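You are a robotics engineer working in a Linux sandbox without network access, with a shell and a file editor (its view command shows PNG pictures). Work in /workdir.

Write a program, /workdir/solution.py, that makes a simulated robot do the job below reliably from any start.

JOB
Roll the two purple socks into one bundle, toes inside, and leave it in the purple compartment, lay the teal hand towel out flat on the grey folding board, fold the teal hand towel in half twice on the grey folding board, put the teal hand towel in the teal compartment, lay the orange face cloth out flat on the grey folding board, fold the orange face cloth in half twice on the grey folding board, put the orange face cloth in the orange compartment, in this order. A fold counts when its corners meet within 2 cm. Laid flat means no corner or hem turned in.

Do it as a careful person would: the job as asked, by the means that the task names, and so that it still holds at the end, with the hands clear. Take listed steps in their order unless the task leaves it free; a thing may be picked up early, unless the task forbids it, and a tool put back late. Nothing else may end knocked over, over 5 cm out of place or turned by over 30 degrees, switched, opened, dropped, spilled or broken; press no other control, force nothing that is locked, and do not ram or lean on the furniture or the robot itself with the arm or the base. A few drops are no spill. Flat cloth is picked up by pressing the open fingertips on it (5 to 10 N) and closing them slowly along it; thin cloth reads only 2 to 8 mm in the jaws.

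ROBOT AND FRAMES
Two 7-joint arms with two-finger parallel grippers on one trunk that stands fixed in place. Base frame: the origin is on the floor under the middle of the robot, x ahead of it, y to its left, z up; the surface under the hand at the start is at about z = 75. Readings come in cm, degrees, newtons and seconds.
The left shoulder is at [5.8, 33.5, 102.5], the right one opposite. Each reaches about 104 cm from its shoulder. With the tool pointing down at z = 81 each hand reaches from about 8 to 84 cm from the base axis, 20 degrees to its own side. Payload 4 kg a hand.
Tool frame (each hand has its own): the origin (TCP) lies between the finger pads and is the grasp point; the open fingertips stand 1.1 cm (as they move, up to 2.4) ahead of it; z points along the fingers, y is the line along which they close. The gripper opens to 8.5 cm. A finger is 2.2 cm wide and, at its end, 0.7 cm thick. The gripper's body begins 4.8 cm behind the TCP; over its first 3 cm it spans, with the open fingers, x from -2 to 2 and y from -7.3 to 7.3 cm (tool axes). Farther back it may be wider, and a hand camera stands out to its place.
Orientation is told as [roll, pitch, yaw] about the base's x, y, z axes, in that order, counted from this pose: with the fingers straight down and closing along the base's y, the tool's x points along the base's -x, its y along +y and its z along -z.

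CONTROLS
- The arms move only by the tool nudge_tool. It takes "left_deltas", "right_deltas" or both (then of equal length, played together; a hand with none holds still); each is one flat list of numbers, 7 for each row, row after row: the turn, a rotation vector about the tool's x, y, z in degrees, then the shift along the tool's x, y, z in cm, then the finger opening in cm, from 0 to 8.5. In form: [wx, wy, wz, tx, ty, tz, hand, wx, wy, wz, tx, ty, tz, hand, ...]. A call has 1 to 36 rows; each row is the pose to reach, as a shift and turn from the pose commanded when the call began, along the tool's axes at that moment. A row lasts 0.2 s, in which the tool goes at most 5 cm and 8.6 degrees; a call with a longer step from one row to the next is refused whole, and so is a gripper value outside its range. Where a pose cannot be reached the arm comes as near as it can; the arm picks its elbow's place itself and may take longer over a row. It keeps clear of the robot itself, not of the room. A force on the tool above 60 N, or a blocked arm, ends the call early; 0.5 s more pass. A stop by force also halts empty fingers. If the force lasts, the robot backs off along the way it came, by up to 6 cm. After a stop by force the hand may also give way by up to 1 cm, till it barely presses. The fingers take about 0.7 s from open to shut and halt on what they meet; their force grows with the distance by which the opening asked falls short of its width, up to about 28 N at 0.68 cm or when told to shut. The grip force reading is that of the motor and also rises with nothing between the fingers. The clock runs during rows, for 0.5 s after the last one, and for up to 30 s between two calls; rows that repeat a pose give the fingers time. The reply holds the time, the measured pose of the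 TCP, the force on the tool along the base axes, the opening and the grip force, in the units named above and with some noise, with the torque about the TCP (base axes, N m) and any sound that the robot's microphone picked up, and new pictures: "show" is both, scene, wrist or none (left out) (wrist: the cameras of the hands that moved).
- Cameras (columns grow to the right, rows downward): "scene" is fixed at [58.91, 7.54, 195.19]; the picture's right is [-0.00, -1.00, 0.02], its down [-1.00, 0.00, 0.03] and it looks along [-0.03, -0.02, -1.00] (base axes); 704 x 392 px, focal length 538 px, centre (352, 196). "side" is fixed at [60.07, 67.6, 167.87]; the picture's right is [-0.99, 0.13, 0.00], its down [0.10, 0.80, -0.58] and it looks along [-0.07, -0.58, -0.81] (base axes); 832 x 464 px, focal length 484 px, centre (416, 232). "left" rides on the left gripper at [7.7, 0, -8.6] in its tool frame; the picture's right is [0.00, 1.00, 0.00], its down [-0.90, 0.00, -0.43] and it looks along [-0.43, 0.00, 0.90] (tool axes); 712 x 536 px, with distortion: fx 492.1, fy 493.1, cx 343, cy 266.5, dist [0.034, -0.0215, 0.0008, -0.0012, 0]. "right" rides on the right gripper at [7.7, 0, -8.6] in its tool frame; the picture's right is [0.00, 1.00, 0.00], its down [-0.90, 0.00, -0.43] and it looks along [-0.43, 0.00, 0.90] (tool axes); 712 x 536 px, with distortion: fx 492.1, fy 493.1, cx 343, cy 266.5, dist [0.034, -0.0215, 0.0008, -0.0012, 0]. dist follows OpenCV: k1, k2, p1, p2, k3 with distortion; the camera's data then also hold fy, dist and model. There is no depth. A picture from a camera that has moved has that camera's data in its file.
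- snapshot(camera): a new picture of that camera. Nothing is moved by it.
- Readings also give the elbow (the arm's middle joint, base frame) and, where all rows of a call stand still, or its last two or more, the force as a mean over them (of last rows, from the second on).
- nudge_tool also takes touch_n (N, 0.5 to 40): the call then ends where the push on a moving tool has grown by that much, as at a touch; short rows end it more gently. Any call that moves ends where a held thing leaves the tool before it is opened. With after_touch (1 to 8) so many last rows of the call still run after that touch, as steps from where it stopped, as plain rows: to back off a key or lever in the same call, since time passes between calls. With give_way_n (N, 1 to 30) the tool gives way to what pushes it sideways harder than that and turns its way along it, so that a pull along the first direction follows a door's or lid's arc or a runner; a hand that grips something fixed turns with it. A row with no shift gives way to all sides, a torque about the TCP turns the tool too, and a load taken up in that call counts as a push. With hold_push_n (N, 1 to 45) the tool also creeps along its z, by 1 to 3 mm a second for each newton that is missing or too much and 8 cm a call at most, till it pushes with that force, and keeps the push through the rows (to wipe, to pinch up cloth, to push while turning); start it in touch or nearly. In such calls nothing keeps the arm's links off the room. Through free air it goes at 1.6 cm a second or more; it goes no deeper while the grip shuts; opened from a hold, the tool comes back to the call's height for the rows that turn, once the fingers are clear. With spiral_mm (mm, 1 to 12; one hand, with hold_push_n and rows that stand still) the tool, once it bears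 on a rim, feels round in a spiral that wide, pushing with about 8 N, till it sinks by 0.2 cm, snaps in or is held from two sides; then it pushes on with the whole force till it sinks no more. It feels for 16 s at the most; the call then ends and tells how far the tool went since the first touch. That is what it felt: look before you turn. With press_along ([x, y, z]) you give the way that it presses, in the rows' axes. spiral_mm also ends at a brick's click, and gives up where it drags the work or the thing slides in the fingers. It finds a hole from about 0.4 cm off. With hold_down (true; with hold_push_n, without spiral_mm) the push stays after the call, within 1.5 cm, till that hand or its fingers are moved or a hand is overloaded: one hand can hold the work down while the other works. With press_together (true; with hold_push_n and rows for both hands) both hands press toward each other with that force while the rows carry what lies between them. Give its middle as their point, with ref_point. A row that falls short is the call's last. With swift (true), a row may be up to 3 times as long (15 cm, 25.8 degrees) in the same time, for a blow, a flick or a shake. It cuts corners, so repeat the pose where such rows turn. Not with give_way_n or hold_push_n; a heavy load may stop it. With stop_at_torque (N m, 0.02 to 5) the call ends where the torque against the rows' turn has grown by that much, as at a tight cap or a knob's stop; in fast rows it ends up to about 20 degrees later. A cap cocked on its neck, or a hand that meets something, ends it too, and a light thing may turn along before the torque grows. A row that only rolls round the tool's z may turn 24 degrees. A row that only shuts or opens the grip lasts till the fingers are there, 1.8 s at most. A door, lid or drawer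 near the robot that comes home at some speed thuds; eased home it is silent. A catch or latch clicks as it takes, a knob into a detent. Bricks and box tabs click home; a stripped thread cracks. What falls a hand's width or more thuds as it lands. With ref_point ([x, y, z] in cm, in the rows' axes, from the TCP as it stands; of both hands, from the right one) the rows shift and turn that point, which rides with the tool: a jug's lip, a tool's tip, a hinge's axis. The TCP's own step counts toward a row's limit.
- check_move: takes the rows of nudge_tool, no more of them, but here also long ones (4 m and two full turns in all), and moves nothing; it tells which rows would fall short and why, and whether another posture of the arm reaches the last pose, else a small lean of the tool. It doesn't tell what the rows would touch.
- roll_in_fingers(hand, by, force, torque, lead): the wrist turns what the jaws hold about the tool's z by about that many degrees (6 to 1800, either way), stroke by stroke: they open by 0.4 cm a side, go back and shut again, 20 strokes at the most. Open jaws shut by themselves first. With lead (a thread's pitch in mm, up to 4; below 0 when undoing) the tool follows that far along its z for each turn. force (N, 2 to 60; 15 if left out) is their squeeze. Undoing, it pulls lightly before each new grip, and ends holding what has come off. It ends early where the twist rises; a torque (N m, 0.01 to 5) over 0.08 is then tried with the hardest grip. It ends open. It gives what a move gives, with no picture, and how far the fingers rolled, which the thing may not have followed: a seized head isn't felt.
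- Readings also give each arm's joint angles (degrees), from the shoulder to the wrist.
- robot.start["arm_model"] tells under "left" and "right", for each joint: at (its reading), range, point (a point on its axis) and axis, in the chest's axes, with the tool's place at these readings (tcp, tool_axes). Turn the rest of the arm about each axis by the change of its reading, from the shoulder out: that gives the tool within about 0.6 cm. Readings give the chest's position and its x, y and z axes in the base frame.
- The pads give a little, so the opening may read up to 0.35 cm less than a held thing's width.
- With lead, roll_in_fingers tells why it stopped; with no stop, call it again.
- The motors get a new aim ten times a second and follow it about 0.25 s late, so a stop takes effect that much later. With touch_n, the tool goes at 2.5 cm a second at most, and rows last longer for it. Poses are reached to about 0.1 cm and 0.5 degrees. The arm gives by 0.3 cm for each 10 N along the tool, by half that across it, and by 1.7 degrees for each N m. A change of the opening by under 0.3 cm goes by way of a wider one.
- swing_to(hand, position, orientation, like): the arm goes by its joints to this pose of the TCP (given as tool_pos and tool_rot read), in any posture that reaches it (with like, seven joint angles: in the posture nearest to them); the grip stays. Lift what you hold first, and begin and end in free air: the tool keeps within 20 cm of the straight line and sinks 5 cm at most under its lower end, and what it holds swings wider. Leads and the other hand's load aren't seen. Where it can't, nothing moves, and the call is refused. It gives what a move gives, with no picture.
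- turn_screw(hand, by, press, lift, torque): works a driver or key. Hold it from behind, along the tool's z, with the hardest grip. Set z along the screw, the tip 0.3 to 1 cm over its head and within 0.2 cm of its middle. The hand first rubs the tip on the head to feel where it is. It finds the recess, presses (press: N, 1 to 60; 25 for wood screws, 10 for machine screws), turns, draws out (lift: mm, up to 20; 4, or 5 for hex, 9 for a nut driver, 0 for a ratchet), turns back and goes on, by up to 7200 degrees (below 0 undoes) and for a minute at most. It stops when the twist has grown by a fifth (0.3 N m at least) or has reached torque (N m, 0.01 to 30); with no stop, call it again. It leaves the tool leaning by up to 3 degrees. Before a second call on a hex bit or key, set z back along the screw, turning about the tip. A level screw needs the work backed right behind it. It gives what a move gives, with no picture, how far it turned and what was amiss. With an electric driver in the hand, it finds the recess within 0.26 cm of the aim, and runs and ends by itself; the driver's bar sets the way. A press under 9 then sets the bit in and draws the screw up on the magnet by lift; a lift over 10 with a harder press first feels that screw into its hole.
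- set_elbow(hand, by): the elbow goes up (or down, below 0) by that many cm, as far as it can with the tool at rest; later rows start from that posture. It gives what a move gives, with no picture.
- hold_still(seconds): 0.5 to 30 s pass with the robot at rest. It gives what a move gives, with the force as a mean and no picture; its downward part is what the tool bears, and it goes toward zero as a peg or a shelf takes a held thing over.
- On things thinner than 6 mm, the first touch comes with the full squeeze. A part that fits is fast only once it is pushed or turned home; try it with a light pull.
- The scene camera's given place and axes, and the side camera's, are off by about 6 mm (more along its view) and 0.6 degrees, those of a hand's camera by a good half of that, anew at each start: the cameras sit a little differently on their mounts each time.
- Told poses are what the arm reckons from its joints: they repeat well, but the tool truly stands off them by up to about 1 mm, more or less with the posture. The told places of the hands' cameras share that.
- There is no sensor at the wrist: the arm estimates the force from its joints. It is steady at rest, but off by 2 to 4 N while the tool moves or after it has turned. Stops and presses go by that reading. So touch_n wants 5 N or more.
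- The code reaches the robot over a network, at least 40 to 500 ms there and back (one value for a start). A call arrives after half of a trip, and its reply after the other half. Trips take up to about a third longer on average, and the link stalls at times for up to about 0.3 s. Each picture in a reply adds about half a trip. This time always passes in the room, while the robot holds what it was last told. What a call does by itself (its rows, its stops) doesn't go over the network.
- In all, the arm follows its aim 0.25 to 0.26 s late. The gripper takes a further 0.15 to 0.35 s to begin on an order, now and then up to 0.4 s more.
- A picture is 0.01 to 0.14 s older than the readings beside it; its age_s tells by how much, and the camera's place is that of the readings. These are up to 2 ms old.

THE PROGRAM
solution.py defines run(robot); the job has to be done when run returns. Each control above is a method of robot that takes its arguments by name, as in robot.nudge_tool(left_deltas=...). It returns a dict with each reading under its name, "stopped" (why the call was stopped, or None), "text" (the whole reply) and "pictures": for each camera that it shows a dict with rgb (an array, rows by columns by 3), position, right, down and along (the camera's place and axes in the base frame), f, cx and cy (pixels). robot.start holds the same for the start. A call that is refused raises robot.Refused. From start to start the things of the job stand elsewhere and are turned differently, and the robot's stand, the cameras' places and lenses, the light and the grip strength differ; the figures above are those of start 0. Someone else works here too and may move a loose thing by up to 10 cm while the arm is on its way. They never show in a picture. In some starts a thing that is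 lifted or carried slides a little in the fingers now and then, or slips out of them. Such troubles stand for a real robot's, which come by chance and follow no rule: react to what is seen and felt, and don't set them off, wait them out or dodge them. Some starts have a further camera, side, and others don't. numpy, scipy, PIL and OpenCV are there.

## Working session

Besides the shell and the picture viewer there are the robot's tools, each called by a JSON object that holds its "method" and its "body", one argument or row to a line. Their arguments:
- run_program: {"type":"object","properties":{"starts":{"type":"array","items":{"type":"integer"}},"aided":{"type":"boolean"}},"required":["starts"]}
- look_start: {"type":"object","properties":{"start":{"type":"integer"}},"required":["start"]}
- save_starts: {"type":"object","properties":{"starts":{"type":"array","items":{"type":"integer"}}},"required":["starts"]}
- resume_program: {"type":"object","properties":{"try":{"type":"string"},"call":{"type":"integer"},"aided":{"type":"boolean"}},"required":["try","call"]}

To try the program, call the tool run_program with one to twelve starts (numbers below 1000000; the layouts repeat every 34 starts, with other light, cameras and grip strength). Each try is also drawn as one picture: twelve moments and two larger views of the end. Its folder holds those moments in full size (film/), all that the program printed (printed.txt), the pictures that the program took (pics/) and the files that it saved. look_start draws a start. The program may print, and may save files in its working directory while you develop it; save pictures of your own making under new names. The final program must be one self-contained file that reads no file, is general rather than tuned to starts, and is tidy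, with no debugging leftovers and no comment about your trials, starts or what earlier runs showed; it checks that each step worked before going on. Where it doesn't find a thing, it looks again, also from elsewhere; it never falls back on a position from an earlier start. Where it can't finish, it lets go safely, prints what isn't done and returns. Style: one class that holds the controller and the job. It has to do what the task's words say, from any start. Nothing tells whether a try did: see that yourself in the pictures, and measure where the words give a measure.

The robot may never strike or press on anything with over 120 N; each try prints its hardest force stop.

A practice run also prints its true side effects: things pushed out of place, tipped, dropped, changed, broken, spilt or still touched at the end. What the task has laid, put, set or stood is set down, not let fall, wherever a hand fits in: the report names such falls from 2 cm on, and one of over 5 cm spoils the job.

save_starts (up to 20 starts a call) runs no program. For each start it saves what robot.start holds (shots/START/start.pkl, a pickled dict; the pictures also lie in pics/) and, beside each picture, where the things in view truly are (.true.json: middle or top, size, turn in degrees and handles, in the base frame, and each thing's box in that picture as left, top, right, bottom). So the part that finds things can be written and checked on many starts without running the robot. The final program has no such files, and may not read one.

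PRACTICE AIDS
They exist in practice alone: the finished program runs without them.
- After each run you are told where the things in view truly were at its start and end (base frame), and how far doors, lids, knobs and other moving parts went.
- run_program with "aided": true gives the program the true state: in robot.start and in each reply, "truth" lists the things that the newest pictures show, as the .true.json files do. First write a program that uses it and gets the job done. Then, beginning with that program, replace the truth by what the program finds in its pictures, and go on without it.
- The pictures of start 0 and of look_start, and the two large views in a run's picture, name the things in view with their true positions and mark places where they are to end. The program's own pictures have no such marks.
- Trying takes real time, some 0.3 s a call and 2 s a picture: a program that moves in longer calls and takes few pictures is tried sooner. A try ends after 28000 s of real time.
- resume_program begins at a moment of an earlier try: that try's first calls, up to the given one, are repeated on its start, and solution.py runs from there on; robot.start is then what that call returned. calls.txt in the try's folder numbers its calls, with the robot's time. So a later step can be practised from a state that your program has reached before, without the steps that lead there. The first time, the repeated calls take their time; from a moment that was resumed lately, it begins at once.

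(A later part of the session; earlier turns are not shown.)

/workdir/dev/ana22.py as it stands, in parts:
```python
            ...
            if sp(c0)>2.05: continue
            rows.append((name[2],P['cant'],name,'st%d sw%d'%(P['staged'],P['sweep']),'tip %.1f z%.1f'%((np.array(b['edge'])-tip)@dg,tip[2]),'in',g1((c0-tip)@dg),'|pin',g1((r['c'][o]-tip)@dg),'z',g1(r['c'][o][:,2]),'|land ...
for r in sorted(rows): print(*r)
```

```bash
cd /workdir/dev; sed -i "s/P\['pinch2'\]\[0\],P\['f2'\],/P['pinch2'][0],P.get('f2',0),/" ana20.py; python ana20.py 016 | cut -c1-200; grep -h "!" /workdir/runs/016_start108/log.txt | sort | uniq -c | sort -rn | head; grep -n -i "force" /workdir/runs/016_start108/log.txt | head -5
```

```text
04o012 p0.5 s0.0 o0.63 r( 0.1,-0.2) sk(-0.0,-1.5)(-0.0,-1.5) | (-0.8,-0.9)(-0.8,-1.3)( 0.2,-0.3) 1.5/1.1
10o016 p0.5 s0.0 o0.72 r( 0.5,-0.6) sk( 0.9,-2.6)( 0.9,-2.6) | ( 0.5,-0.9)( 1.7,-2.4)( 0.4,-0.8) 2.9/2.3 |  2.4/2.2 |  2.6/2.2 | ( 0.5,-0.6)( 1.4,-1.5)( 0.0, 0.4) 2.3/2.0
14o050 p0.5 s0.0 o0.64 r( 0.3,-1.2) sk( 0.7,-2.9)( 0.5,-2.8) | ( 0.6,-0.5)( 0.7,-1.6)( 0.2,-0.2) 1.8/2.1
16o010 p0.5 s0.0 o0.68 r( 0.3,-0.6) sk( 0.4,-2.4)( 0.4,-2.4) | ( 0.0,-0.7)( 0.8,-1.9)( 0.0,-0.2) 2.0/2.1 | ( 0.0,-0.7)( 0.4,-1.5)(-0.4, 0.2) 1.9/1.7
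05t034 p0.5 s0.0 o0.80 r( 0.1,-0.6) sk( 0.1,-2.1)( 0.1,-2.1) | ( 0.0,-0.9)(-0.4,-0.5)( 0.6, 0.3) 1.3/1.4
08t069 p0.5 s0.0 o0.79 r( 0.2,-0.5) sk( 0.2,-1.6)( 0.2,-1.6) | ( 0.5,-1.1)( 0.3,-1.5)( 0.5,-1.0) 1.5/1.9 | ( 0.3,-0.5)( 0.1,-0.7)(-0.2, 0.4) 1.1/1.1
11t007 p0.5 s0.0 o0.60 r(-0.0,-0.1) sk(-0.3,-1.1)(-0.3,-1.1) | (-0.5,-0.7)(-0.6,-0.8)( 0.1,-0.2) 1.0/0.9
11t058 p0.5 s0.0 o0.64 r( 0.0,-0.4) sk( 0.2,-1.3)( 0.2,-1.3) | (-1.2, 0.1)(-0.7,-0.3)(-0.7, 0.2) 1.2/1.2
12t013 p0.5 s0.0 o0.73 r(-0.1,-0.3) sk( 0.0,-1.8)( 0.0,-1.8) | ( 0.2,-0.6)(-0.3,-1.5)( 0.4,-0.8) 1.5/1.3
15t024 p0.5 s0.0 o0.73 r(-0.1,-0.6) sk( 0.5,-2.1)( 0.5,-2.1) | (-0.5,-0.4)(-0.0,-1.4)(-1.3,-0.2) 1.8/1.6
21t010 p0.5 s0.0 o0.61 r( 0.3,-0.5) sk( 1.2,-2.1)( 1.1,-2.2) | ( 0.8,-0.5)( 1.8,-2.2)(-0.1,-0.9) 2.9/2.2 | ( 0.7,-0.5)( 1.5,-1.6)(-0.4, 0.2) 2.6/2.1
04o055 p0.8 s0.0 o0.87 r(-0.0,-0.2) sk( 0.4,-2.0)( 0.4,-2.0) | (-0.6, 0.1)( 0.0,-0.7)(-0.9, 0.9) 1.8/1.8
13o012 p0.8 s0.0 o0.81 r(-0.2,-0.5) sk( 0.2,-2.2)( 0.2,-2.2) | (-0.3,-1.1)(-0.6,-1.4)(-0.2,-0.2) 1.5/1.2
13o060 p0.8 s0.0 o0.81 r( 0.1,-0.4) sk( 0.2,-1.0)( 0.2,-1.0) | (-0.0,-0.8)(-0.3, 0.2)( 0.0, 0.5) 1.3/1.3
14o015 p0.8 s0.0 o0.68 r( 0.1,-0.6) sk( 0.3,-2.1)( 0.3,-2.1) | (-0.0,-0.4)( 0.0,-1.2)( 0.3, 0.3) 1.5/1.6
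16o054 p0.8 s0.0 o0.84 r(-0.1,-0.9) sk( 0.4,-2.2)( 0.4,-2.2) | ( 0.3,-0.4)( 0.7,-1.3)(-0.2, 0.1) 1.7/1.8
05t009 p0.8 s0.0 o0.64 r( 0.1,-0.5) sk( 0.4,-2.1)( 0.4,-2.1) | (-1.1,-0.6)(-0.4,-1.8)(-0.8,-0.6) 1.8/2.0 | (-1.3,-0.4)(-0.8,-1.2)(-1.7, 0.4) 1.8/1.7
08t008 p0.8 s0.0 o0.83 r( 0.1,-1.1) sk( 0.3,-1.6)( 0.3,-1.6) | (-0.2,-0.5)( 0.3,-1.7)( 0.4,-1.2) 1.7/2.2 | (-0.3,-0.1)( 0.0,-0.5)(-0.2, 0.7) 1.2/1.2
08t039 p0.8 s0.0 o1.19 r(-0.0,-0.5) sk(-0.1,-2.2)(-0.1,-2.2) | (-0.2,-1.4)(-0.5,-1.0)( 0.5, 0.1) 1.6/1.3
09t010 p0.8 s0.0 o0.68 r(-0.1,-0.4) sk( 0.0,-2.2)( 0.0,-2.2) | (-0.4,-0.5)(-0.6,-1.3)(-0.0, 0.6) 2.0/1.9
11t093 p0.8 s0.0 o0.71 r(-0.1,-0.8) sk( 0.2,-1.7)( 0.2,-1.7) | (-0.1,-0.5)(-0.6,-1.0)( 0.0, 0.0) 1.2/1.0
21t041 p0.8 s0.0 o0.64 r( 0.3,-0.4) sk( 0.1,-1.9)( 0.1,-1.9) | (-0.1,-0.3)( 0.6,-0.8)( 0.6, 0.4) 1.2/1.2
      1 [569.7 2839 #196]    ! stopped in row 6 (right hand): the force on the tool changed by as much as was asked; the commanded pose now lies on the row's line, as far along as the tool got
      1 [376.8 2032 #132]    ! stopped in row 5 (left hand): the force on the tool changed by as much as was asked; the commanded pose now lies on the row's line, as far along as the tool got
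      1 [354.5 1917 #123]    ! stopped in row 7 (left hand): the force on the tool changed by as much as was asked; the commanded pose now lies on the row's line, as far along as the tool got
      1 [325.7 1723 #114]    ! stopped in row 9 (left hand): the force on the tool changed by as much as was asked; the commanded pose now lies on the row's line, as far along as the tool got
      1 [262.8 1445 #93]    ! stopped (right hand): the force on the tool passed its limit at 67 N (the readings are from after the stop); the commanded pose is now the measured one
      1 [127.0  760 #44]    ! stopped in row 8 (left hand): the force on the tool changed by as much as was asked; the commanded pose now lies on the row's line, as far along as the tool got
      1 [  8.4   16 #3]    ! stopped in row 10 (right hand): the force on the tool changed by as much as was asked; the commanded pose now lies on the row's line, as far along as the tool got
4:[  8.4   16 #3]    ! stopped in row 10 (right hand): the force on the tool changed by as much as was asked; the commanded pose now lies on the row's line, as far along as the tool got
68:[127.0  760 #44]    ! stopped in row 8 (left hand): the force on the tool changed by as much as was asked; the commanded pose now lies on the row's line, as far along as the tool got
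193:[262.8 1445 #93]    ! stopped (right hand): the force on the tool passed its limit at 67 N (the readings are from after the stop); the commanded pose is now the measured one
228:[325.7 1723 #114]    ! stopped in row 9 (left hand): the force on the tool changed by as much as was asked; the commanded pose now lies on the row's line, as far along as the tool got
243:[354.5 1917 #123]    ! stopped in row 7 (left hand): the force on the tool changed by as much as was asked; the commanded pose now lies on the row's line, as far along as the tool got
```

```bash
cd /workdir/dev; python ana28.py 015 | awk '$6==1' ; echo; sed -n 183,196p /workdir/runs/016_start108/log.txt | cut -c1-220; cat old/v15/b_arm.py | sed -n '/def pinch/,/def let_go/p'; grep -n "def edge_grip" -A14 old/v15/*.py | cut -d- -f3-
```

```text
o 0 17 h2.8 02o052 1 m pz0.00 o2.32 1.18 d (-0.4,-0.9,-0.4,-0.4,-0.6,-0.2) 1.4>2.0 e1.7 
o 0 17 h2.8 07o009 1 m pz0.00 o1.25 1.20 d ( 0.8,-0.7, 1.0,-0.4, 1.2,-0.4) 1.7>1.8 e2.1 
o 0 17 h2.8 07o074 1 m pz0.00 o0.99 0.99 d ( 0.3,-0.4,-0.0, 0.2,-0.4, 0.1) 1.4>1.9 e1.7 
o 0 17 h2.8 91o011 1 m pz0.00 o1.57 1.33 d ( 0.4, 0.3, 0.6, 1.1, 0.2, 1.1) 1.1>1.8 e2.8 
o 0 17 h2.8 91o055 1 B pz0.00 o1.39 1.33 d (-0.4, 0.4,-0.4, 0.6,-0.7, 0.6) 1.4>1.3 e1.5 
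o 0 17 h2.8 95o010 1 m pz0.00 o1.09 1.04 d ( 0.3,-0.3, 0.2, 0.5,-0.1, 0.4) 1.2>1.9 e2.0 
o 0 17 h2.8 97o077 1 m pz0.00 o1.12 1.12 d ( 0.0,-0.8, 0.6,-0.3, 0.2,-0.7) 1.6>1.8 e1.6 
o 0 22 h2.8 02o008 1 THIN pz0.00 o0.95 0.00 d (-0.7,-0.7,-0.6,-0.9,-1.2,-1.1) 1.7>2.0 e1.6 OFF
o 0 22 h2.8 02o086 1 B pz0.00 o1.03 0.99 d (-0.2,-0.7,-0.2,-0.0,-0.6,-0.4) 1.3>1.3 e1.0 OFF
o 0 22 h2.8 07o040 1 THIN pz0.00 o0.91 0.00 d (-0.4,-0.4,-0.2,-0.5,-1.0,-0.5) 1.0>1.5 e1.4 
o 0 22 h2.8 95o063 1 m pz0.00 o1.09 1.04 d ( 0.5,-0.9, 0.2,-0.9, 0.5,-0.2) 1.7>2.7 e2.3 
o 0 22 h2.8 97o008 1 m pz0.00 o1.12 1.12 d ( 0.4,-0.4, 0.3, 0.2, 0.3,-0.2) 1.4>1.5 e1.9 
o 0 22 h2.8 97o047 1 m pz0.00 o1.09 1.09 d ( 0.2,-0.4,-0.1,-0.2,-0.5,-0.4) 1.3>1.4 e1.3 OFF
t 0 17 h2.8 03t008 1 m pz0.00 o1.07 1.04 d (-0.8,-0.4,-0.9,-0.2,-1.9,-0.6) 2.0>2.4 e1.5 
t 0 17 h2.8 92t011 1 m pz0.00 o1.41 1.37 d ( 0.2,-0.5,-0.1,-0.5, 0.1,-0.7) 1.3>1.8 e1.0 
t 0 17 h2.8 94t047 1 m pz0.00 o1.24 1.20 d (-0.2,-0.8,-0.6,-1.0,-1.0,-1.4) 0.9>1.5 e1.0 
t 0 17 h2.8 98t009 1 m pz0.00 o1.30 1.22 d ( 0.3,-0.4, 0.3,-0.3,-0.2,-0.2) 0.9>1.4 e1.2 
t 0 17 h2.8 98t071 1 m pz0.00 o1.01 0.97 d (-0.4,-1.3,-0.4,-1.6,-0.8,-2.0) 1.1>2.3 e0.4 
t 0 17 h2.8 99t009 1 m pz0.00 o1.22 1.12 d (-0.5,-0.7,-1.0,-0.7,-1.3,-0.9) 0.9>1.7 e0.9 
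t 0 22 h2.8 03t047 1 m pz0.00 o0.96 0.89 d ( 2.0,-1.5, 1.5,-1.9, 1.1,-3.1) 2.3>3.8 e2.2 OFF
t 0 22 h2.8 03t079 1 m pz0.00 o1.00 1.00 d (-1.2,-1.2,-1.6,-1.2,-2.3,-1.7) 1.1>3.2 e0.5 
t 0 22 h2.8 92t048 1 m pz0.00 o1.25 1.25 d (-0.3,-0.1,-0.7,-0.2,-1.7,-0.8) 1.7>2.1 e0.9 
t 0 22 h2.8 94t013 1 m pz0.00 o1.27 1.27 d ( 1.8, 1.9,-0.4,-1.1,-1.1,-1.2) 0.9>3.8 e0.9 
t 0 22 h2.8 94t078 1 B pz0.00 o1.24 1.24 d ( 0.2,-0.4, 0.1, 0.0,-0.1,-0.2) 2.1>2.2 e1.1 
t 0 22 h2.8 96t011 1 m pz0.00 o1.23 1.16 d (-1.0,-1.3,-2.1,-1.3,-2.6,-1.5) 1.0>3.2 e0.5 
t 0 22 h2.8 96t050 1 m pz0.00 o2.64 1.01 d (-0.5,-0.7,-1.0,-0.8,-1.4,-0.9) 1.9>2.8 e1.4 OFF
t 0 22 h2.8 98t040 1 m pz0.00 o1.08 1.04 d ( 0.4, 0.2,-0.3,-0.0,-0.7,-0.7) 1.7>1.9 e1.1 
t 0 22 h2.8 98t101 1 m pz0.00 o1.08 1.08 d (-0.2,-0.2,-0.9,-0.3,-1.0,-0.2) 1.0>1.0 e0.9 
t 0 22 h2.8 99t039 1 THIN pz0.00 o0.94 0.00 d ( 0.2, 0.1, 0.1,-0.2,-0.4,-0.4) 2.4>2.4 e1.6 
t 0 22 h2.8 99t088 1 THIN pz0.00 o0.86 0.00 d (-0.8,-0.6,-1.9,-0.9,-3.5, 0.0) 1.8>3.8 e1.6 

[243.2 1344 #88] TRUE hanging d28 [[-3.0, -2.2, 22.5], [-2.0, -3.0, 21.5], [-1.8, -2.6, 20.9], [-1.6, -2.8, 20.4]] open 0.12 top 24.1
[250.7 1406 #89]  . nudge show 34 r [  5.3 -48.7   5.3] F [1 2 1] o1.19 j -20,45,18,94,126,-50,26
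[250.7 1406 #89] NOTE put
[250.7 1406 #89] TRUE put d29 [[4.7, -48.4, 4.8], [5.8, -49.0, 3.8], [5.9, -48.6, 3.2], [6.3, -48.8, 2.6]] open 0.23 top 6.3
[253.0 1424 #90]  . nudge show 6 r [  3.8 -50.1   5.6] F [ 0  0 -1] o5.26 j -22,44,19,94,126,-51,28
[253.0 1424 #90] NOTE opened
[253.0 1424 #90] TRUE opened d30 [[0.8, -50.8, 3.6], [2.6, -51.4, 4.0], [2.9, -51.2, 3.2], [3.9, -51.0, -0.1]] open 0.26 top 4.2
[254.7 1432 #91]  . nudge  5 r [  2.1 -51.8  11.6] F [ 1  0 -2] o5.18 j -22,38,22,93,131,-58,24
[257.2 1438 #92]  . nudge swift,show 7 l [-1.3 36.3 27. ] F [-3  0 -4] o8.53 j -40,30,-35,80,-8,78,99 7 r [  4.7 -52.5  29. ] F [1 1 0] o8.53 j -19,47,41,45,131,-111,-46
[262.8 1445 #93]  . swing hand,position,orientation,like 0 r [ 19.1 -51.2  35.7] F [-8  0 -3] o8.39 j 20,40,80,88,90,-61,2
[262.8 1445 #93]    ! stopped (right hand): the force on the tool passed its limit at 67 N (the readings are from after the stop); the commanded pose is now the measured one
[265.3 1450 #94]  . nudge show 9 l [-1.3 36.2 26.9] F [-2 -2 -1] o8.53 j -40,30,-35,80,-8,77,99 9 r [  4.9 -52.3  29.2] F [1 0 0] o8.53 j -15,51,58,43,119,-117,-44
[265.3 1450 #94] TRUE at d31 [[1.1, -51.4, -0.1], [2.2, -52.4, -0.2], [2.9, -52.2, -0.3], [3.8, -51.0, -0.3]] open 0.27 top 3.5
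[265.3 1450 #94] TRUE stowed d31 [[1.1, -51.4, -0.1], [2.2, -52.4, -0.2], [2.9, -52.2, -0.3], [3.8, -51.0, -0.3]] open 0.27 top 3.5
    def pinch(self, grips, watch=None, push=7.5):
        """Press the open fingertips on cloth and close them; grips: tip, axes, opening and a shift while closing.

        With watch (colour, mask) it first looks whether the thing still lies as it was seen, unless it has just been seen anew.
        """
        poses = {h: self.fit(h, tip, axes, width) for h, (tip, axes, width, _) in grips.items()}
        watch = None if self.alarmed else watch
        if not self.travel({h: (p + 7 * UP, r, grips[h][2]) for h, (p, r) in poses.items()}, show='wrist' if watch else None):
            return False
        self.alarmed = bool(watch) and self.moved(list(grips), *watch)
        if self.alarmed:
            return False
        if not self.move({h: [(p + 2 * UP,), (p + 0.9 * UP,), (p + 0.3 * UP,)] for h, (p, r) in poses.items()}, step=3):
            return False
        paths = {}
        for h, (_, _, width, shift) in grips.items():
            shift = shift if length(shift) else 0.35 * poses[h][1][:, 0]
            closing = [(self.pos(h) + f * shift, None, (1 - f) * width) for f in np.arange(1, 8) / 7]
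            paths[h] = [()] * 4 + closing + [()] * 2
        self.move(paths, hold_push_n=push, show='wrist')
        return all(self.holds(h) for h in grips)

    def let_go(self, hands, width=3.0, shift=0 * UP, away=0 * UP):
old/v15/e_cloth.py:106:    def edge_grip(self, point, inward, yaw, depth, cant, sideways=None):
        """A grip with one finger off the cloth's edge at point and the other on the cloth."""
        spare = 0.9
        axes = tilt(heading(inward), cant) @ attitude(yaw, 0 if sideways is None else 12, 0 if sideways is None else heading(sideways))
        return at(point + (depth - spare) / 2 * inward, 0.25), axes, depth + spare, (depth + spare) / 2 * inward

    def lay_line(self, colour):
        """How far to the left of the board's middle a cloth is laid: toward the robot's middle, away from the sorter."""
        room = max(MAT[1] - 2 - CLOTH_SIZE[colour][0] / 2, 0)
        return 0.7 * np.clip(self.local(60, 0, 0)[1], -room, room) - 0.6 * np.sign(self.bins[colour][0, 1])

    def spread(self, colour, one, other, edge):
        """Hang the cloth taut between both hands and lay it down like a curtain."""
        long, short = CLOTH_SIZE[colour]
        inward = heading(other['place'] - one['place']) + 90
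```

```bash
cd /workdir/dev; sed -i "s/'st%d sw%d'%(P\['staged'\],P\['sweep'\])/'th%.1f'%P.get('thick',0)/" ana22.py; python ana22.py 016 | grep '^t'; python ana22.py 015 | grep '^t'
```

```text
t 17 08t008 th1.0 tip 6.9 z0.9 in  6.2  6.5  6.5  5.9 |pin  0.5  0.7  0.7  1.7 z  1.2  1.6  2.0  5.0 |land -2.4 -1.2 -0.7 -0.0 z  0.3  0.5  0.9  1.7
t 17 08t039 th1.3 tip 6.8 z1.0 in  6.0  7.0  7.0  5.6 |pin  0.4  0.5  0.8  1.2 z  0.7  1.4  2.4  5.6 |land -2.3 -1.6 -0.6 -0.2 z  0.3  0.6  0.9  2.2
t 17 09t010 th1.7 tip 7.0 z0.9 in  6.0  6.6  7.3  5.6 |pin  0.5  0.7  0.8  1.6 z  0.8  1.5  2.1  4.6 |land -1.2 -1.3 -1.2 -0.1 z  0.4  1.0  1.5  2.6
t 17 11t007 th1.0 tip 6.9 z0.8 in  5.9  6.8  6.9  6.0 |pin  0.4  0.7  0.8  1.1 z  1.1  1.8  2.4  3.6 |land -1.5 -1.2 -1.1 -0.4 z  0.3  0.3  0.8  1.6
t 17 11t007 th1.3 tip 6.8 z1.2 in  4.6  5.8  6.0  5.8 |pin  0.4  0.5  0.7  1.0 z  1.1  1.4  1.9  3.0 |land -0.2 -0.6 -0.2 -0.0 z  0.3  0.3  0.8  1.4
t 17 11t058 th1.0 tip 7.0 z0.9 in  5.8  6.6  6.5  6.1 |pin  0.4  0.8  1.0  1.0 z  0.8  2.0  2.8  3.7 |land -1.2 -0.2 -0.0  0.2 z  0.3  0.6  1.2  1.6
t 17 12t013 th1.7 tip 6.9 z1.0 in  5.8  6.0  7.0  6.0 |pin  0.4  0.6  0.9  1.1 z  1.3  1.8  2.9  3.8 |land -2.0 -1.0 -0.3  0.3 z  0.3  0.5  0.9  1.6
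t 17 15t024 th1.7 tip 6.7 z1.0 in  5.3  5.9  6.1  6.4 |pin  0.3  0.6  0.7  0.9 z  1.3  1.7  1.8  2.5 |land -1.9 -1.2 -0.6 -0.4 z  0.4  0.7  1.0  1.0
t 17 21t041 th1.0 tip 7.1 z0.8 in  6.3  7.1  6.8  6.4 |pin  0.5  0.8  0.9  1.0 z  0.8  1.5  2.1  2.5 |land  0.0 -0.2  0.1 -0.2 z  0.3  0.9  1.5  2.1
t 17 21t041 th1.7 tip 7.0 z0.8 in  6.7  7.0  6.9  6.0 |pin  0.4  1.0  0.8  1.3 z  0.8  2.3  2.0  3.8 |land -1.0 -0.5 -0.8 -0.2 z  0.3  0.9  1.4  2.0
t 26 05t009 th1.0 tip 6.9 z0.9 in  5.3  6.5  6.7  6.3 |pin  0.4  0.7  0.9  2.3 z  0.7  1.5  1.7  4.5 |land -3.3 -1.9 -1.3 -0.6 z  0.3  0.3  0.8  0.8
t 26 05t034 th1.3 tip 6.9 z0.9 in  6.1  6.7  6.8  5.5 |pin  0.5  0.7  1.0  2.0 z  0.7  1.6  2.2  5.3 |land -3.2 -1.4 -0.9 -0.2 z  0.3  0.3  0.3  2.0
t 26 08t069 th1.3 tip 6.9 z0.8 in  6.3  6.4  6.7  6.1 |pin  0.5  1.0  1.4  1.4 z  0.7  1.6  2.7  3.5 |land -0.9 -0.2 -0.2  0.2 z  0.4  0.9  1.6  1.8
t 26 09t010 th1.0 tip 7.0 z1.1 in  5.1  5.6  6.4  5.9 |pin  0.7  0.8  1.1  1.8 z  0.4  1.6  2.3  3.9 |land -0.4 -0.0  0.2 -0.1 z  0.3  0.8  1.4  2.3
t 26 09t010 th1.3 tip 7.0 z0.9 in  4.9  5.8  6.6  6.1 |pin  0.5  0.8  1.1  1.8 z  0.8  1.5  2.3  3.4 |land -0.6 -0.4 -0.1 -0.1 z  0.3  0.7  1.1  2.1
t 26 11t007 th1.3 tip 6.8 z1.1 in  4.3  5.1  5.7  5.8 |pin  0.5  0.6  0.9  1.4 z  1.5  1.4  1.8  3.0 |land -0.4 -0.1 -0.1 -0.3 z  0.3  0.3  0.7  1.2
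t 26 21t041 th1.3 tip 7.3 z0.7 in  6.8  7.2  7.1  6.5 |pin  0.7  0.8  1.0  1.4 z  0.5  1.3  1.7  2.5 |land -0.8 -0.2 -0.5 -0.3 z  0.3  0.4  0.9  1.6
t 17 03t008 th0.0 tip 7.3 z0.9 in  6.6  6.5  7.1  7.2 |pin  0.3  0.6  0.8  1.3 z  1.0  1.7  2.3  6.1 |land -2.6 -1.7 -1.7 -0.8 z  0.3  0.4  0.8  2.0
t 17 92t011 th0.0 tip 8.0 z0.9 in  7.3  8.0  8.2  7.8 |pin  1.0  0.9  1.0  1.7 z  1.3  1.3  1.9  4.2 |land -0.8 -0.5 -0.9 -0.9 z  0.4  0.6  1.4  2.1
t 17 92t011 th0.0 tip 8.0 z0.9 in  7.4  8.0  8.0  7.5 |pin  0.8  0.9  1.1  2.3 z  1.3  1.4  2.1  6.2 |land -1.0 -0.9 -0.6 -0.6 z  0.4  0.8  1.3  2.3
t 17 94t047 th0.0 tip 7.3 z0.9 in  7.3  7.6  7.5  6.7 |pin  0.5  0.7  1.0  1.1 z  0.8  1.3  2.2  5.7 |land -2.5 -1.9 -1.4 -0.9 z  0.3  0.3  1.0  2.6
t 17 98t009 th0.0 tip 7.9 z0.9 in  7.4  7.8  7.2  7.5 |pin  0.5  0.6  1.0  1.2 z  0.9  1.1  2.1  2.7 |land -1.1 -0.8 -0.9 -0.8 z  0.4  1.1  2.1  2.7
t 17 98t009 th0.0 tip 7.9 z0.9 in  7.8  8.1  7.5  7.6 |pin  0.7  0.7  2.0  1.4 z  1.5  1.6  5.4  5.9 |land -1.4 -1.3 -1.4 -1.1 z  0.4  0.5  1.3  2.1
t 17 98t040 th0.0 tip 7.4 z1.2 in  6.1  5.6  6.7  6.7 |pin  0.4  0.4  0.6  0.8 z  1.1  1.3  1.5  2.2 |land -0.8 -0.8 -0.7 -0.8 z  0.4  0.4  0.5  1.4
t 17 98t071 th0.0 tip 7.2 z1.0 in  6.8  6.9  6.8  6.4 |pin  0.4  0.6  0.8  1.5 z  1.4  1.5  2.0  4.9 |land -3.5 -2.3 -2.1 -1.5 z  0.3  0.3  0.9  1.7
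t 17 98t101 th0.0 tip 7.8 z0.9 in  6.8  7.2  7.0  6.9 |pin  0.6  0.6  0.9  1.4 z  1.0  1.1  1.8  3.9 |land  0.1  0.1 -0.0 -0.2 z  0.4  0.7  1.4  2.0
t 17 99t009 th0.0 tip 7.8 z0.9 in  7.2  7.5  7.4  7.3 |pin  0.5  0.6  0.9  1.7 z  0.8  1.2  1.8  6.5 |land -2.0 -1.1 -0.8 -0.5 z  0.2  0.5  0.9  2.0
t 22 03t079 th0.0 tip 7.5 z1.0 in  6.8  7.4  7.5  7.1 |pin  0.3  0.5  0.7  2.1 z  0.8  1.4  2.1  5.6 |land -3.4 -1.7 -1.4 -0.6 z  0.3  0.3  0.7  1.5
t 22 92t048 th0.0 tip 7.4 z1.2 in  7.0  7.3  8.3  6.8 |pin  0.5  0.5  0.6  2.4 z  1.0  0.7  0.7  5.7 |land -1.9 -1.5 -1.2 -0.1 z  0.3  0.5  0.3  1.5
t 22 94t013 th0.0 tip 7.5 z0.9 in  7.3  8.0  8.0  7.3 |pin  0.3  0.5  0.5  2.5 z  0.5  0.3  0.8  6.4 |land -1.8 -4.5 -0.8 -0.2 z  0.3  1.2  0.9  3.0
t 22 94t047 th0.0 tip 7.5 z0.9 in  6.1  7.1  7.5  7.2 |pin  0.4  0.5  0.8  1.9 z  0.6  0.6  1.3  5.5 |land -0.3  0.0  0.2  0.3 z  0.4  0.4  1.0  2.1
t 22 96t011 th0.0 tip 7.4 z1.2 in  6.9  7.9  7.0  7.0 |pin  0.3  0.5  0.9  1.4 z  0.8  0.6  2.0  3.9 |land -3.6 -1.9 -1.1 -0.6 z  0.3  0.3  0.8  0.9
t 22 96t050 th0.0 tip 7.3 z0.6 in  6.2  7.3  7.6  7.1 |pin  1.1  1.2  1.2  1.3 z  1.2  0.8  1.5  2.8 |land -2.9 -2.0 -1.6 -1.2 z  0.7  0.3  0.8  1.6
t 22 98t040 th0.0 tip 7.5 z1.0 in  7.4  7.5  7.8  7.1 |pin  0.3  0.3  0.7  1.1 z  0.8  0.9  1.7  2.7 |land -1.9 -2.4 -1.8 -1.0 z  0.3  0.3  0.8  1.4
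t 22 98t101 th0.0 tip 7.4 z1.2 in  7.0  7.1  6.4  6.2 |pin  0.5  0.5  0.8  1.7 z  1.3  1.3  2.0  5.8 |land -1.6 -1.3 -0.7 -0.7 z  0.3  0.6  1.4  2.6
t 22 99t009 th0.0 tip 7.6 z1.2 in  5.4  6.6  6.8  7.0 |pin  0.4  0.5  0.7  1.2 z  0.7  0.8  1.4  2.5 |land -2.2 -1.5 -1.3 -1.3 z  0.3  0.3  0.8  0.9
```

```bash
cd /workdir/dev; cat e10.py | cut -c1-260; echo ------; grep -n "def \|kind" e9.py | cut -c1-220 | head -40; ls /workdir/runs | cut -c1-3 | uniq -c | tr '\n' ' '; ls /workdir /workdir/*.md /workdir/*.txt 2>/dev/null
```

```text
def draw(rng):
    c = lambda *a: a[rng.integers(len(a))]
    return dict(second=dict(aside=c(3.0, 4.5)), push=c(2, 3))
def draw_stow(rng):
    c = lambda *a: a[rng.integers(len(a))]
    kind = c('A', 'A', 'end', 'end', 'diag')
    if kind == 'A': return dict(kind=kind, depth=c(3.2, 4.4), tilt=c(0, -25), height=c(1.0, 2.0), open=c(4.5, 8.5), finish='none', aside=0)
    return dict(kind=kind, depth=c(4.4, 5.4) + (kind == 'diag'), tilt=c(0, 20), height=c(1.6, 2.6), open=4.5, finish=c('none', 'sweep'), aside=c(1.5, 3.2))
class Full(Dev):
    def tc(s): return true_corners(s)[s.order] * [1, 1, 0]
    def stroke(s, strokes, z): s.record('stroke', strokes=strokes); s.log('STROKE', {h: np.round(x[2][:2], 1).tolist() for h, x in strokes.items()}); super().stroke(strokes, z)
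    def note(s, tag, *a):
        if tag in ('first', 'second'): s.record(tag, est=a[0], gap=a[1])
        super().note(tag, *a)
    def fold_first(s, *a): s.stage = 'f1'; return super().fold_first(*a)
    def fold_second(s, *a): s.stage = 'f2'; return super().fold_second(*a)
    def carry(s, colour, W, packet):
        hand, out = 'right', facing(packet, 1); diagonal = -unit(out.sum(0)); rim = outline(s.cloth(colour)); corner = rim[np.argmin(rim @ diagonal)]
        corner = (corner + s.top_corner(s.cloth(colour), corner, -diagonal)) / 2
        if W['kind'] == 'A':
            inward = diagonal; spot, yaw = corner + W['depth'] * inward, wrap(heading(inward), -150, 180)
            grip = (at(spot, 0.2), attitude(yaw), OPEN, 0.7 * inward); spot = spot + 0.7 * inward
        else:
            inward = -out[1] if W['kind'] == 'end' else diagonal
            edge = corner - W['aside'] * out[0] if W['kind'] == 'end' else corner
            edge = edge - inward * max(0, np.max((edge - rim[np.linalg.norm(rim - edge, axis=1) < 2.5]) @ inward, initial=0) - 0.2)
            yaw = wrap(heading(inward) + 90, -150, 180)
            grip = s.edge_grip(edge, inward, yaw, W['depth'], 7); spot = edge + W['depth'] * inward
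        tail = packet[3] - spot
        s.record('before', W=W, spot=spot, packet=packet)
        if not s.pinch({hand: grip}):
            s.let_go([hand], 6); return False
        s.note('pinched'); hang = length(tail); swerve = wrap(heading(tail) - heading(inward))
        lifting = [at(spot + f * tail, z * hang) for f, z in ((0.02, 0.25), (0.2, 0.6), (0.5, 0.9))] + [at(spot + 0.6 * tail, hang + 3)]
        s.move({hand: [s.fit(hand, p, attitude(yaw)) for p in lifting] + [()]}, step=2.3, show='both' if s.rng.random() < .3 else None); s.note('hanging')
        twist = wrap(180 - heading(out[0])); goal = vec(-11, -13, 0) + turn(UP, twist) @ (spot - packet[1]); tail = turn(UP, twist) @ tail; e = unit(tail)
        axes = attitude(yaw + twist + (0.7 * swerve if W['kind'] != 'end' else 0)); last = tilt(heading(inward) + twist, W['tilt']) @ axes
        path = [(at(goal + tail, hang + 3), axes), (at(goal + tail, hang + 0.5), axes), (at(goal + 0.5 * tail, 0.75 * hang), axes), (at(goal + 0.22 * tail, 0.42 * hang + 1), last),
                (at(goal + 0.06 * tail, W['height'] + 1.3), last), (at(goal, W['height']), last)]
        s.move({hand: [s.fit(hand, *p) for p in path] + [()]}, step=2, show='wrist'); s.note('put'); s.record('goal', goal=goal, twist=twist)
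        p, z = s.pos(hand), s.rot(hand)[:, 2]; back = -turn(UP, twist) @ inward
        rest = [(p - 3 * z,), (p - 3 * z + 4 * UP,)]
        if W['finish'] == 'sweep':
            q = s.fit(hand, at(goal + 4.0 * back, 2.7), axes, W['open']); rest = [q, (q[0] + 0.5 * back + 2 * UP,), (q[0] + 6 * UP,)]
        s.move({hand: [(p, None, W['open']), (), (), ()] + rest}, step=2.2)
        return True
    def see(s, colour):
        s.look_at('right', vec(-9, -10, 0), 1.6, 36); c = s.tc(); s.log('PACKET', (c[[2, 3, 0]] - c[1])[:, :2].ravel(), 'spread %.2f' % spreadof(c))
        m = s.cloth(colour)
        return None if m is None or not s.has_size(m, colour, (.5, .5)) else box(m)
    def cycle(s, colour, rng):
        s.stage = 'flat'; s.P = draw(rng); K = s.flat = s.flatten(colour); s.log('FLAT', colour, 'P', s.P)
        s.order = [int(np.argmin(np.linalg.norm(true_corners(s) - k, axis=1))) for k in K]
        if len(set(s.order)) < 4: s.shake_out(colour, s.cloth(colour)); return
        if s.fold(colour, K, 1) > 6 or spreadof(s.tc()) > 4: return
        packet = box(s.cloth(colour)); s.stage = 'stow'; bad = 0
        while s.state['clock'] < s.limit:
            s.carry(colour, draw_stow(rng), packet)
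            packet = s.see(colour); s.record('after')
            if packet is None or spreadof(s.tc()) > 5.5: return
            c = s.tc()[[1, 2, 3, 0]]
            shift = min((vec(a, b, 0) for a in np.arange(-4, 4.1, .25) for b in np.arange(-4, 0.6, .25)), key=lambda d: widest(c + np.outer(DRAG_OUT, d)) + .1 * length(d))
            if widest(c) > 2 and widest(c + np.outer(DRAG_OUT, shift)) < widest(c) - .7:
                s.stroke({'right': (c[3], facing(packet, 1), shift)}, 1.9); packet = s.see(colour); s.record('stroked')
                if packet is None: return
            bad = bad + 1 if spreadof(s.tc()) > 3.2 else 0
            if bad > 1 and s.state['clock'] < s.limit - 250: return
    def call(s, name, **args):
        if s.state['clock'] > s.limit + 45: raise GaveUp('practice time limit')
        return super().call(name, **args)
def run(robot):
    s = Full(robot); s.limit = 800; rng = s.rng = np.random.default_rng(int(abs(robot.start['pictures']['scene']['position'][1]) * 100))
    try:
        s.survey(); s.find_sorter(); s.clear(); colour = s.what = 'teal' if rng.random() < .5 else 'orange'
        s.P = draw(rng); s.stage = 'fetch'; s.fetch(colour)
        while s.state['clock'] < s.limit: s.cycle(colour, rng)
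        s.log('END')
    except Exception: s.log(traceback.format_exc())
------
1:def draw(rng):
6:def draw_stow(rng, kind):
8:    return dict(kind=kind, depth=c(3.2, 4.4), cant=c(7, 14), tilt=c(0, 15), mode=c('hang', 'wall'), aside=c(0, 0, -2), height=c(1.6, 2.4))
10:    def tc(s): return true_corners(s)[s.order] * [1, 1, 0]
11:    def turn_down(s, grips, goals, W, top):
34:    def first(s, colour, flat, lead):
44:    def second(s, colour, flat, stay):
56:    def stroke(s, strokes, z): s.record('stroke', strokes=strokes); s.log('STROKE', {h: np.round(x[1][:2], 1).tolist() for h, x in strokes.items()}); super().stroke(strokes, z)
57:    def see_packet(s, colour, where):
66:    def oblique(s, hand, corner):
72:    def carry(s, colour, W, packet, floor, to):
74:        out = facing(packet, 0); hand = 'right' if W['kind'] == 'spine' else 'left'; other = HANDS[hand == 'left']
75:        if W['kind'] in ('spine', 'end'):
76:            inward = out[1] if W['kind'] == 'spine' else -out[1]
77:            edge = packet[1:3].mean(0) - W['aside'] * out[0] if W['kind'] == 'spine' else packet[0] - 3 * out[0]
82:            k = {'A': 0, 'E': 3}[W['kind']]; inward = unit(unit(packet[k - 1] - packet[k]) + unit(packet[(k + 1) % 4] - packet[k]))
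99:        axes = tilt(heading(e), W['tilt']) @ attitude(yaw + twist + (0 if W['kind'] in ('spine', 'end') else 0.7 * wrap(back - heading(inward))))
105:        path += [at(goal + 0.2 * tail, floor + 0.42 * hang + 1), at(goal + 0.05 * tail, floor + W['height'] + 1.3), at(goal, floor + (W['height'] if W['kind'] in ('spine', 'end') else 0.6))]
109:    def tests(s, colour, packet, rng):
111:        for kind, to in (('spine', 'bin'), ('spine', 'board'), ('spine', 'board') if rng.random() < .3 else (('A', 'E', 'E', 'end')[rng.integers(4)], 'board'), ('spine', 'bin'), ('spine', 'board')):
113:            ok = s.carry(colour, draw_stow(rng, kind), packet, s.floor, to)
121:    def cycle(s, colour, rng):
146:    def call(s, name, **args):
149:def run(robot):
      1 003       4 004       5 005       6 006      12 007      12 008       1 009       1 010      12 011      12 012      12 013      12 014      12 015      12 016 /workdir:
__pycache__
dev
pics
runs
shots
solution.py
start0
```

```bash
cd /workdir/dev; for s in 105 108 112; do echo == $s; grep -n -m1 -A7 "STOW" /workdir/runs/016_start$s/log.txt | cut -c1-200; grep -m1 "BOARD ERR" /workdir/runs/016_start$s/log.txt; done; head -3 /workdir/runs/016_start108/calls.txt | cut -c1-200; sed -n 60,72p /workdir/runs/016_start108/calls.txt | cut -c1-150; sed -n '/def oblique/,/def carry/p' e9.py
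```

```text
== 105
160:[253.6 1308 #86] STOW {'thick': 1.0, 'cant': 26, 'height': 3.6}
161-[255.9 1313 #87]  . nudge swift,show 5 l [-6.4 36.3 26.8] F [0 0 1] o8.51 j -40,30,-35,80,-8,78,100 5 r [-13.3 -18.9  24.9] F [ 2 -1  1] o8.51 j -47,31,-71,100,6,60,68
162-[255.9 1313 #87] TRUE at d23 [[-15.7, -18.6, 2.7], [-14.8, -20.2, 1.2], [-15.3, -19.4, 1.1], [-14.0, -19.0, 0.3]] open 0.28 top 4.4
163-[255.9 1314 #87] TRUE packet d23 [[-15.7, -18.6, 2.7], [-14.8, -20.2, 1.2], [-15.3, -19.4, 1.1], [-14.0, -19.0, 0.3]] open 0.28 top 4.4
164-[255.9 1314 #87] PACKET est [ 0.3 -0.3  0.  -1.3 -0.7  0.2] gap 1.68
165-[255.9 1314 #87] PACKET tru [-1.3 -0.4 -0.8 -1.2 -1.7  0.4] gap 1.84 at [-14.  -19.    0.3]
166-[255.9 1314 #87] NOTE before
167-[255.9 1314 #87] TRUE before d23 [[-15.7, -18.6, 2.7], [-14.8, -20.2, 1.2], [-15.3, -19.4, 1.1], [-14.0, -19.0, 0.3]] open 0.28 top 4.4
[ 34.5   76 #13] BOARD ERR [0.17, -0.07, 0.02] 0.06
== 108
132:[196.5 1044 #71] STOW {'thick': 1.0, 'cant': 17, 'height': 2.8}
133-[198.5 1049 #72]  . nudge swift,show 5 l [-1.4 36.2 26.8] F [-1  0 -1] o8.53 j -40,30,-35,80,-8,77,100 5 r [-13.5 -18.7  25. ] F [-3  1  1] o8.53 j -37,12,-43,108,-19,60,93
134-[198.5 1049 #72] TRUE at d21 [[-16.1, -17.9, 2.1], [-15.9, -19.1, 1.3], [-16.2, -18.7, 0.9], [-15.9, -18.6, 0.3]] open 0.26 top 4.2
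135-[198.5 1049 #72] TRUE packet d21 [[-16.1, -17.9, 2.1], [-15.9, -19.1, 1.3], [-16.2, -18.7, 0.9], [-15.9, -18.6, 0.3]] open 0.26 top 4.2
136-[198.5 1049 #72] PACKET est [-0.3 -0.  -0.8 -0.7 -1.   0.5] gap 1.18
137-[198.5 1049 #72] PACKET tru [-0.3 -0.1  0.  -0.5 -0.2  0.7] gap 1.22 at [-15.9 -18.6   0.3]
138-[198.5 1049 #72] NOTE before
139-[198.5 1049 #72] TRUE before d21 [[-16.1, -17.9, 2.1], [-15.9, -19.1, 1.3], [-16.2, -18.7, 0.9], [-15.9, -18.6, 0.3]] open 0.26 top 4.2
[ 28.7   65 #11] BOARD ERR [0.15, 0.05, 0.03] 0.01
== 112
202:[349.2 1977 #113] STOW {'thick': 1.7, 'cant': 17, 'height': 3.6}
203-[351.4 1982 #114]  . nudge swift,show 5 l [-11.4  36.3  26.9] F [2 1 2] o8.51 j -44,32,-35,76,-6,81,103 5 r [-12.3 -19.3  24.9] F [-1 -1  1] o8.51 j -23,29,-43,89,-5,61,76
204-[351.4 1982 #114] TRUE at d26 [[-14.6, -20.1, 1.7], [-13.9, -19.4, 2.7], [-14.3, -18.6, 0.4], [-14.1, -19.2, 1.0]] open 0.25 top 3.7
205-[351.4 1982 #114] TRUE packet d26 [[-14.6, -20.1, 1.7], [-13.9, -19.4, 2.7], [-14.3, -18.6, 0.4], [-14.1, -19.2, 1.0]] open 0.25 top 3.7
206-[351.4 1982 #114] PACKET est [ 0.6 -0.5  0.2 -1.2  0.3 -0.5] gap 1.26
207-[351.4 1982 #114] PACKET tru [ 0.2 -0.6 -0.3 -1.5  0.4 -0.8] gap 1.53 at [-14.3 -18.6   0.4]
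208-[351.4 1982 #114] NOTE before
209-[351.4 1982 #114] TRUE before d26 [[-14.6, -20.1, 1.7], [-13.9, -19.4, 2.7], [-14.3, -18.6, 0.4], [-14.1, -19.2, 1.0]] open 0.25 top 3.7
[ 27.5   60 #10] BOARD ERR [0.13, 0.1, 0.02] -0.09
1 4.5 s nudge_tool
2 5.7 s nudge_tool
3 8.4 s nudge_tool
60 166.1 s nudge_tool
61 169.8 s nudge_tool
62 173.9 s nudge_tool
63 175.9 s nudge_tool
64 178.2 s nudge_tool
65 179.9 s nudge_tool
66 184.2 s nudge_tool
67 187.0 s swing_to
68 188.0 s nudge_tool
69 190.7 s nudge_tool
70 194.2 s nudge_tool
71 196.5 s nudge_tool
72 198.5 s nudge_tool
    def oblique(s, hand, corner):
        for lean, yaw, dist in ((50, -90 * SIDE[hand], 20), (45, -55 * SIDE[hand], 22)):
            axes = tilt(yaw, lean - 25.5) @ attitude(yaw)
            point = at(corner, 1) - axes @ (dist * CAMERA_AIM + CAMERA) - 4 * way(yaw)
            if s.reaches(hand, point, axes) and s.travel({hand: (point, axes, OPEN)}, show='wrist'):
                p, place, ax = s.camera(hand); s.save('oblique', p['rgb'], 'png'); s.record('oblique', place=place, ax=ax, f=p['f'], fy=p['fy'], cx=p['cx'], cy=p['cy']); return
    def carry(s, colour, W, packet, floor, to):
```

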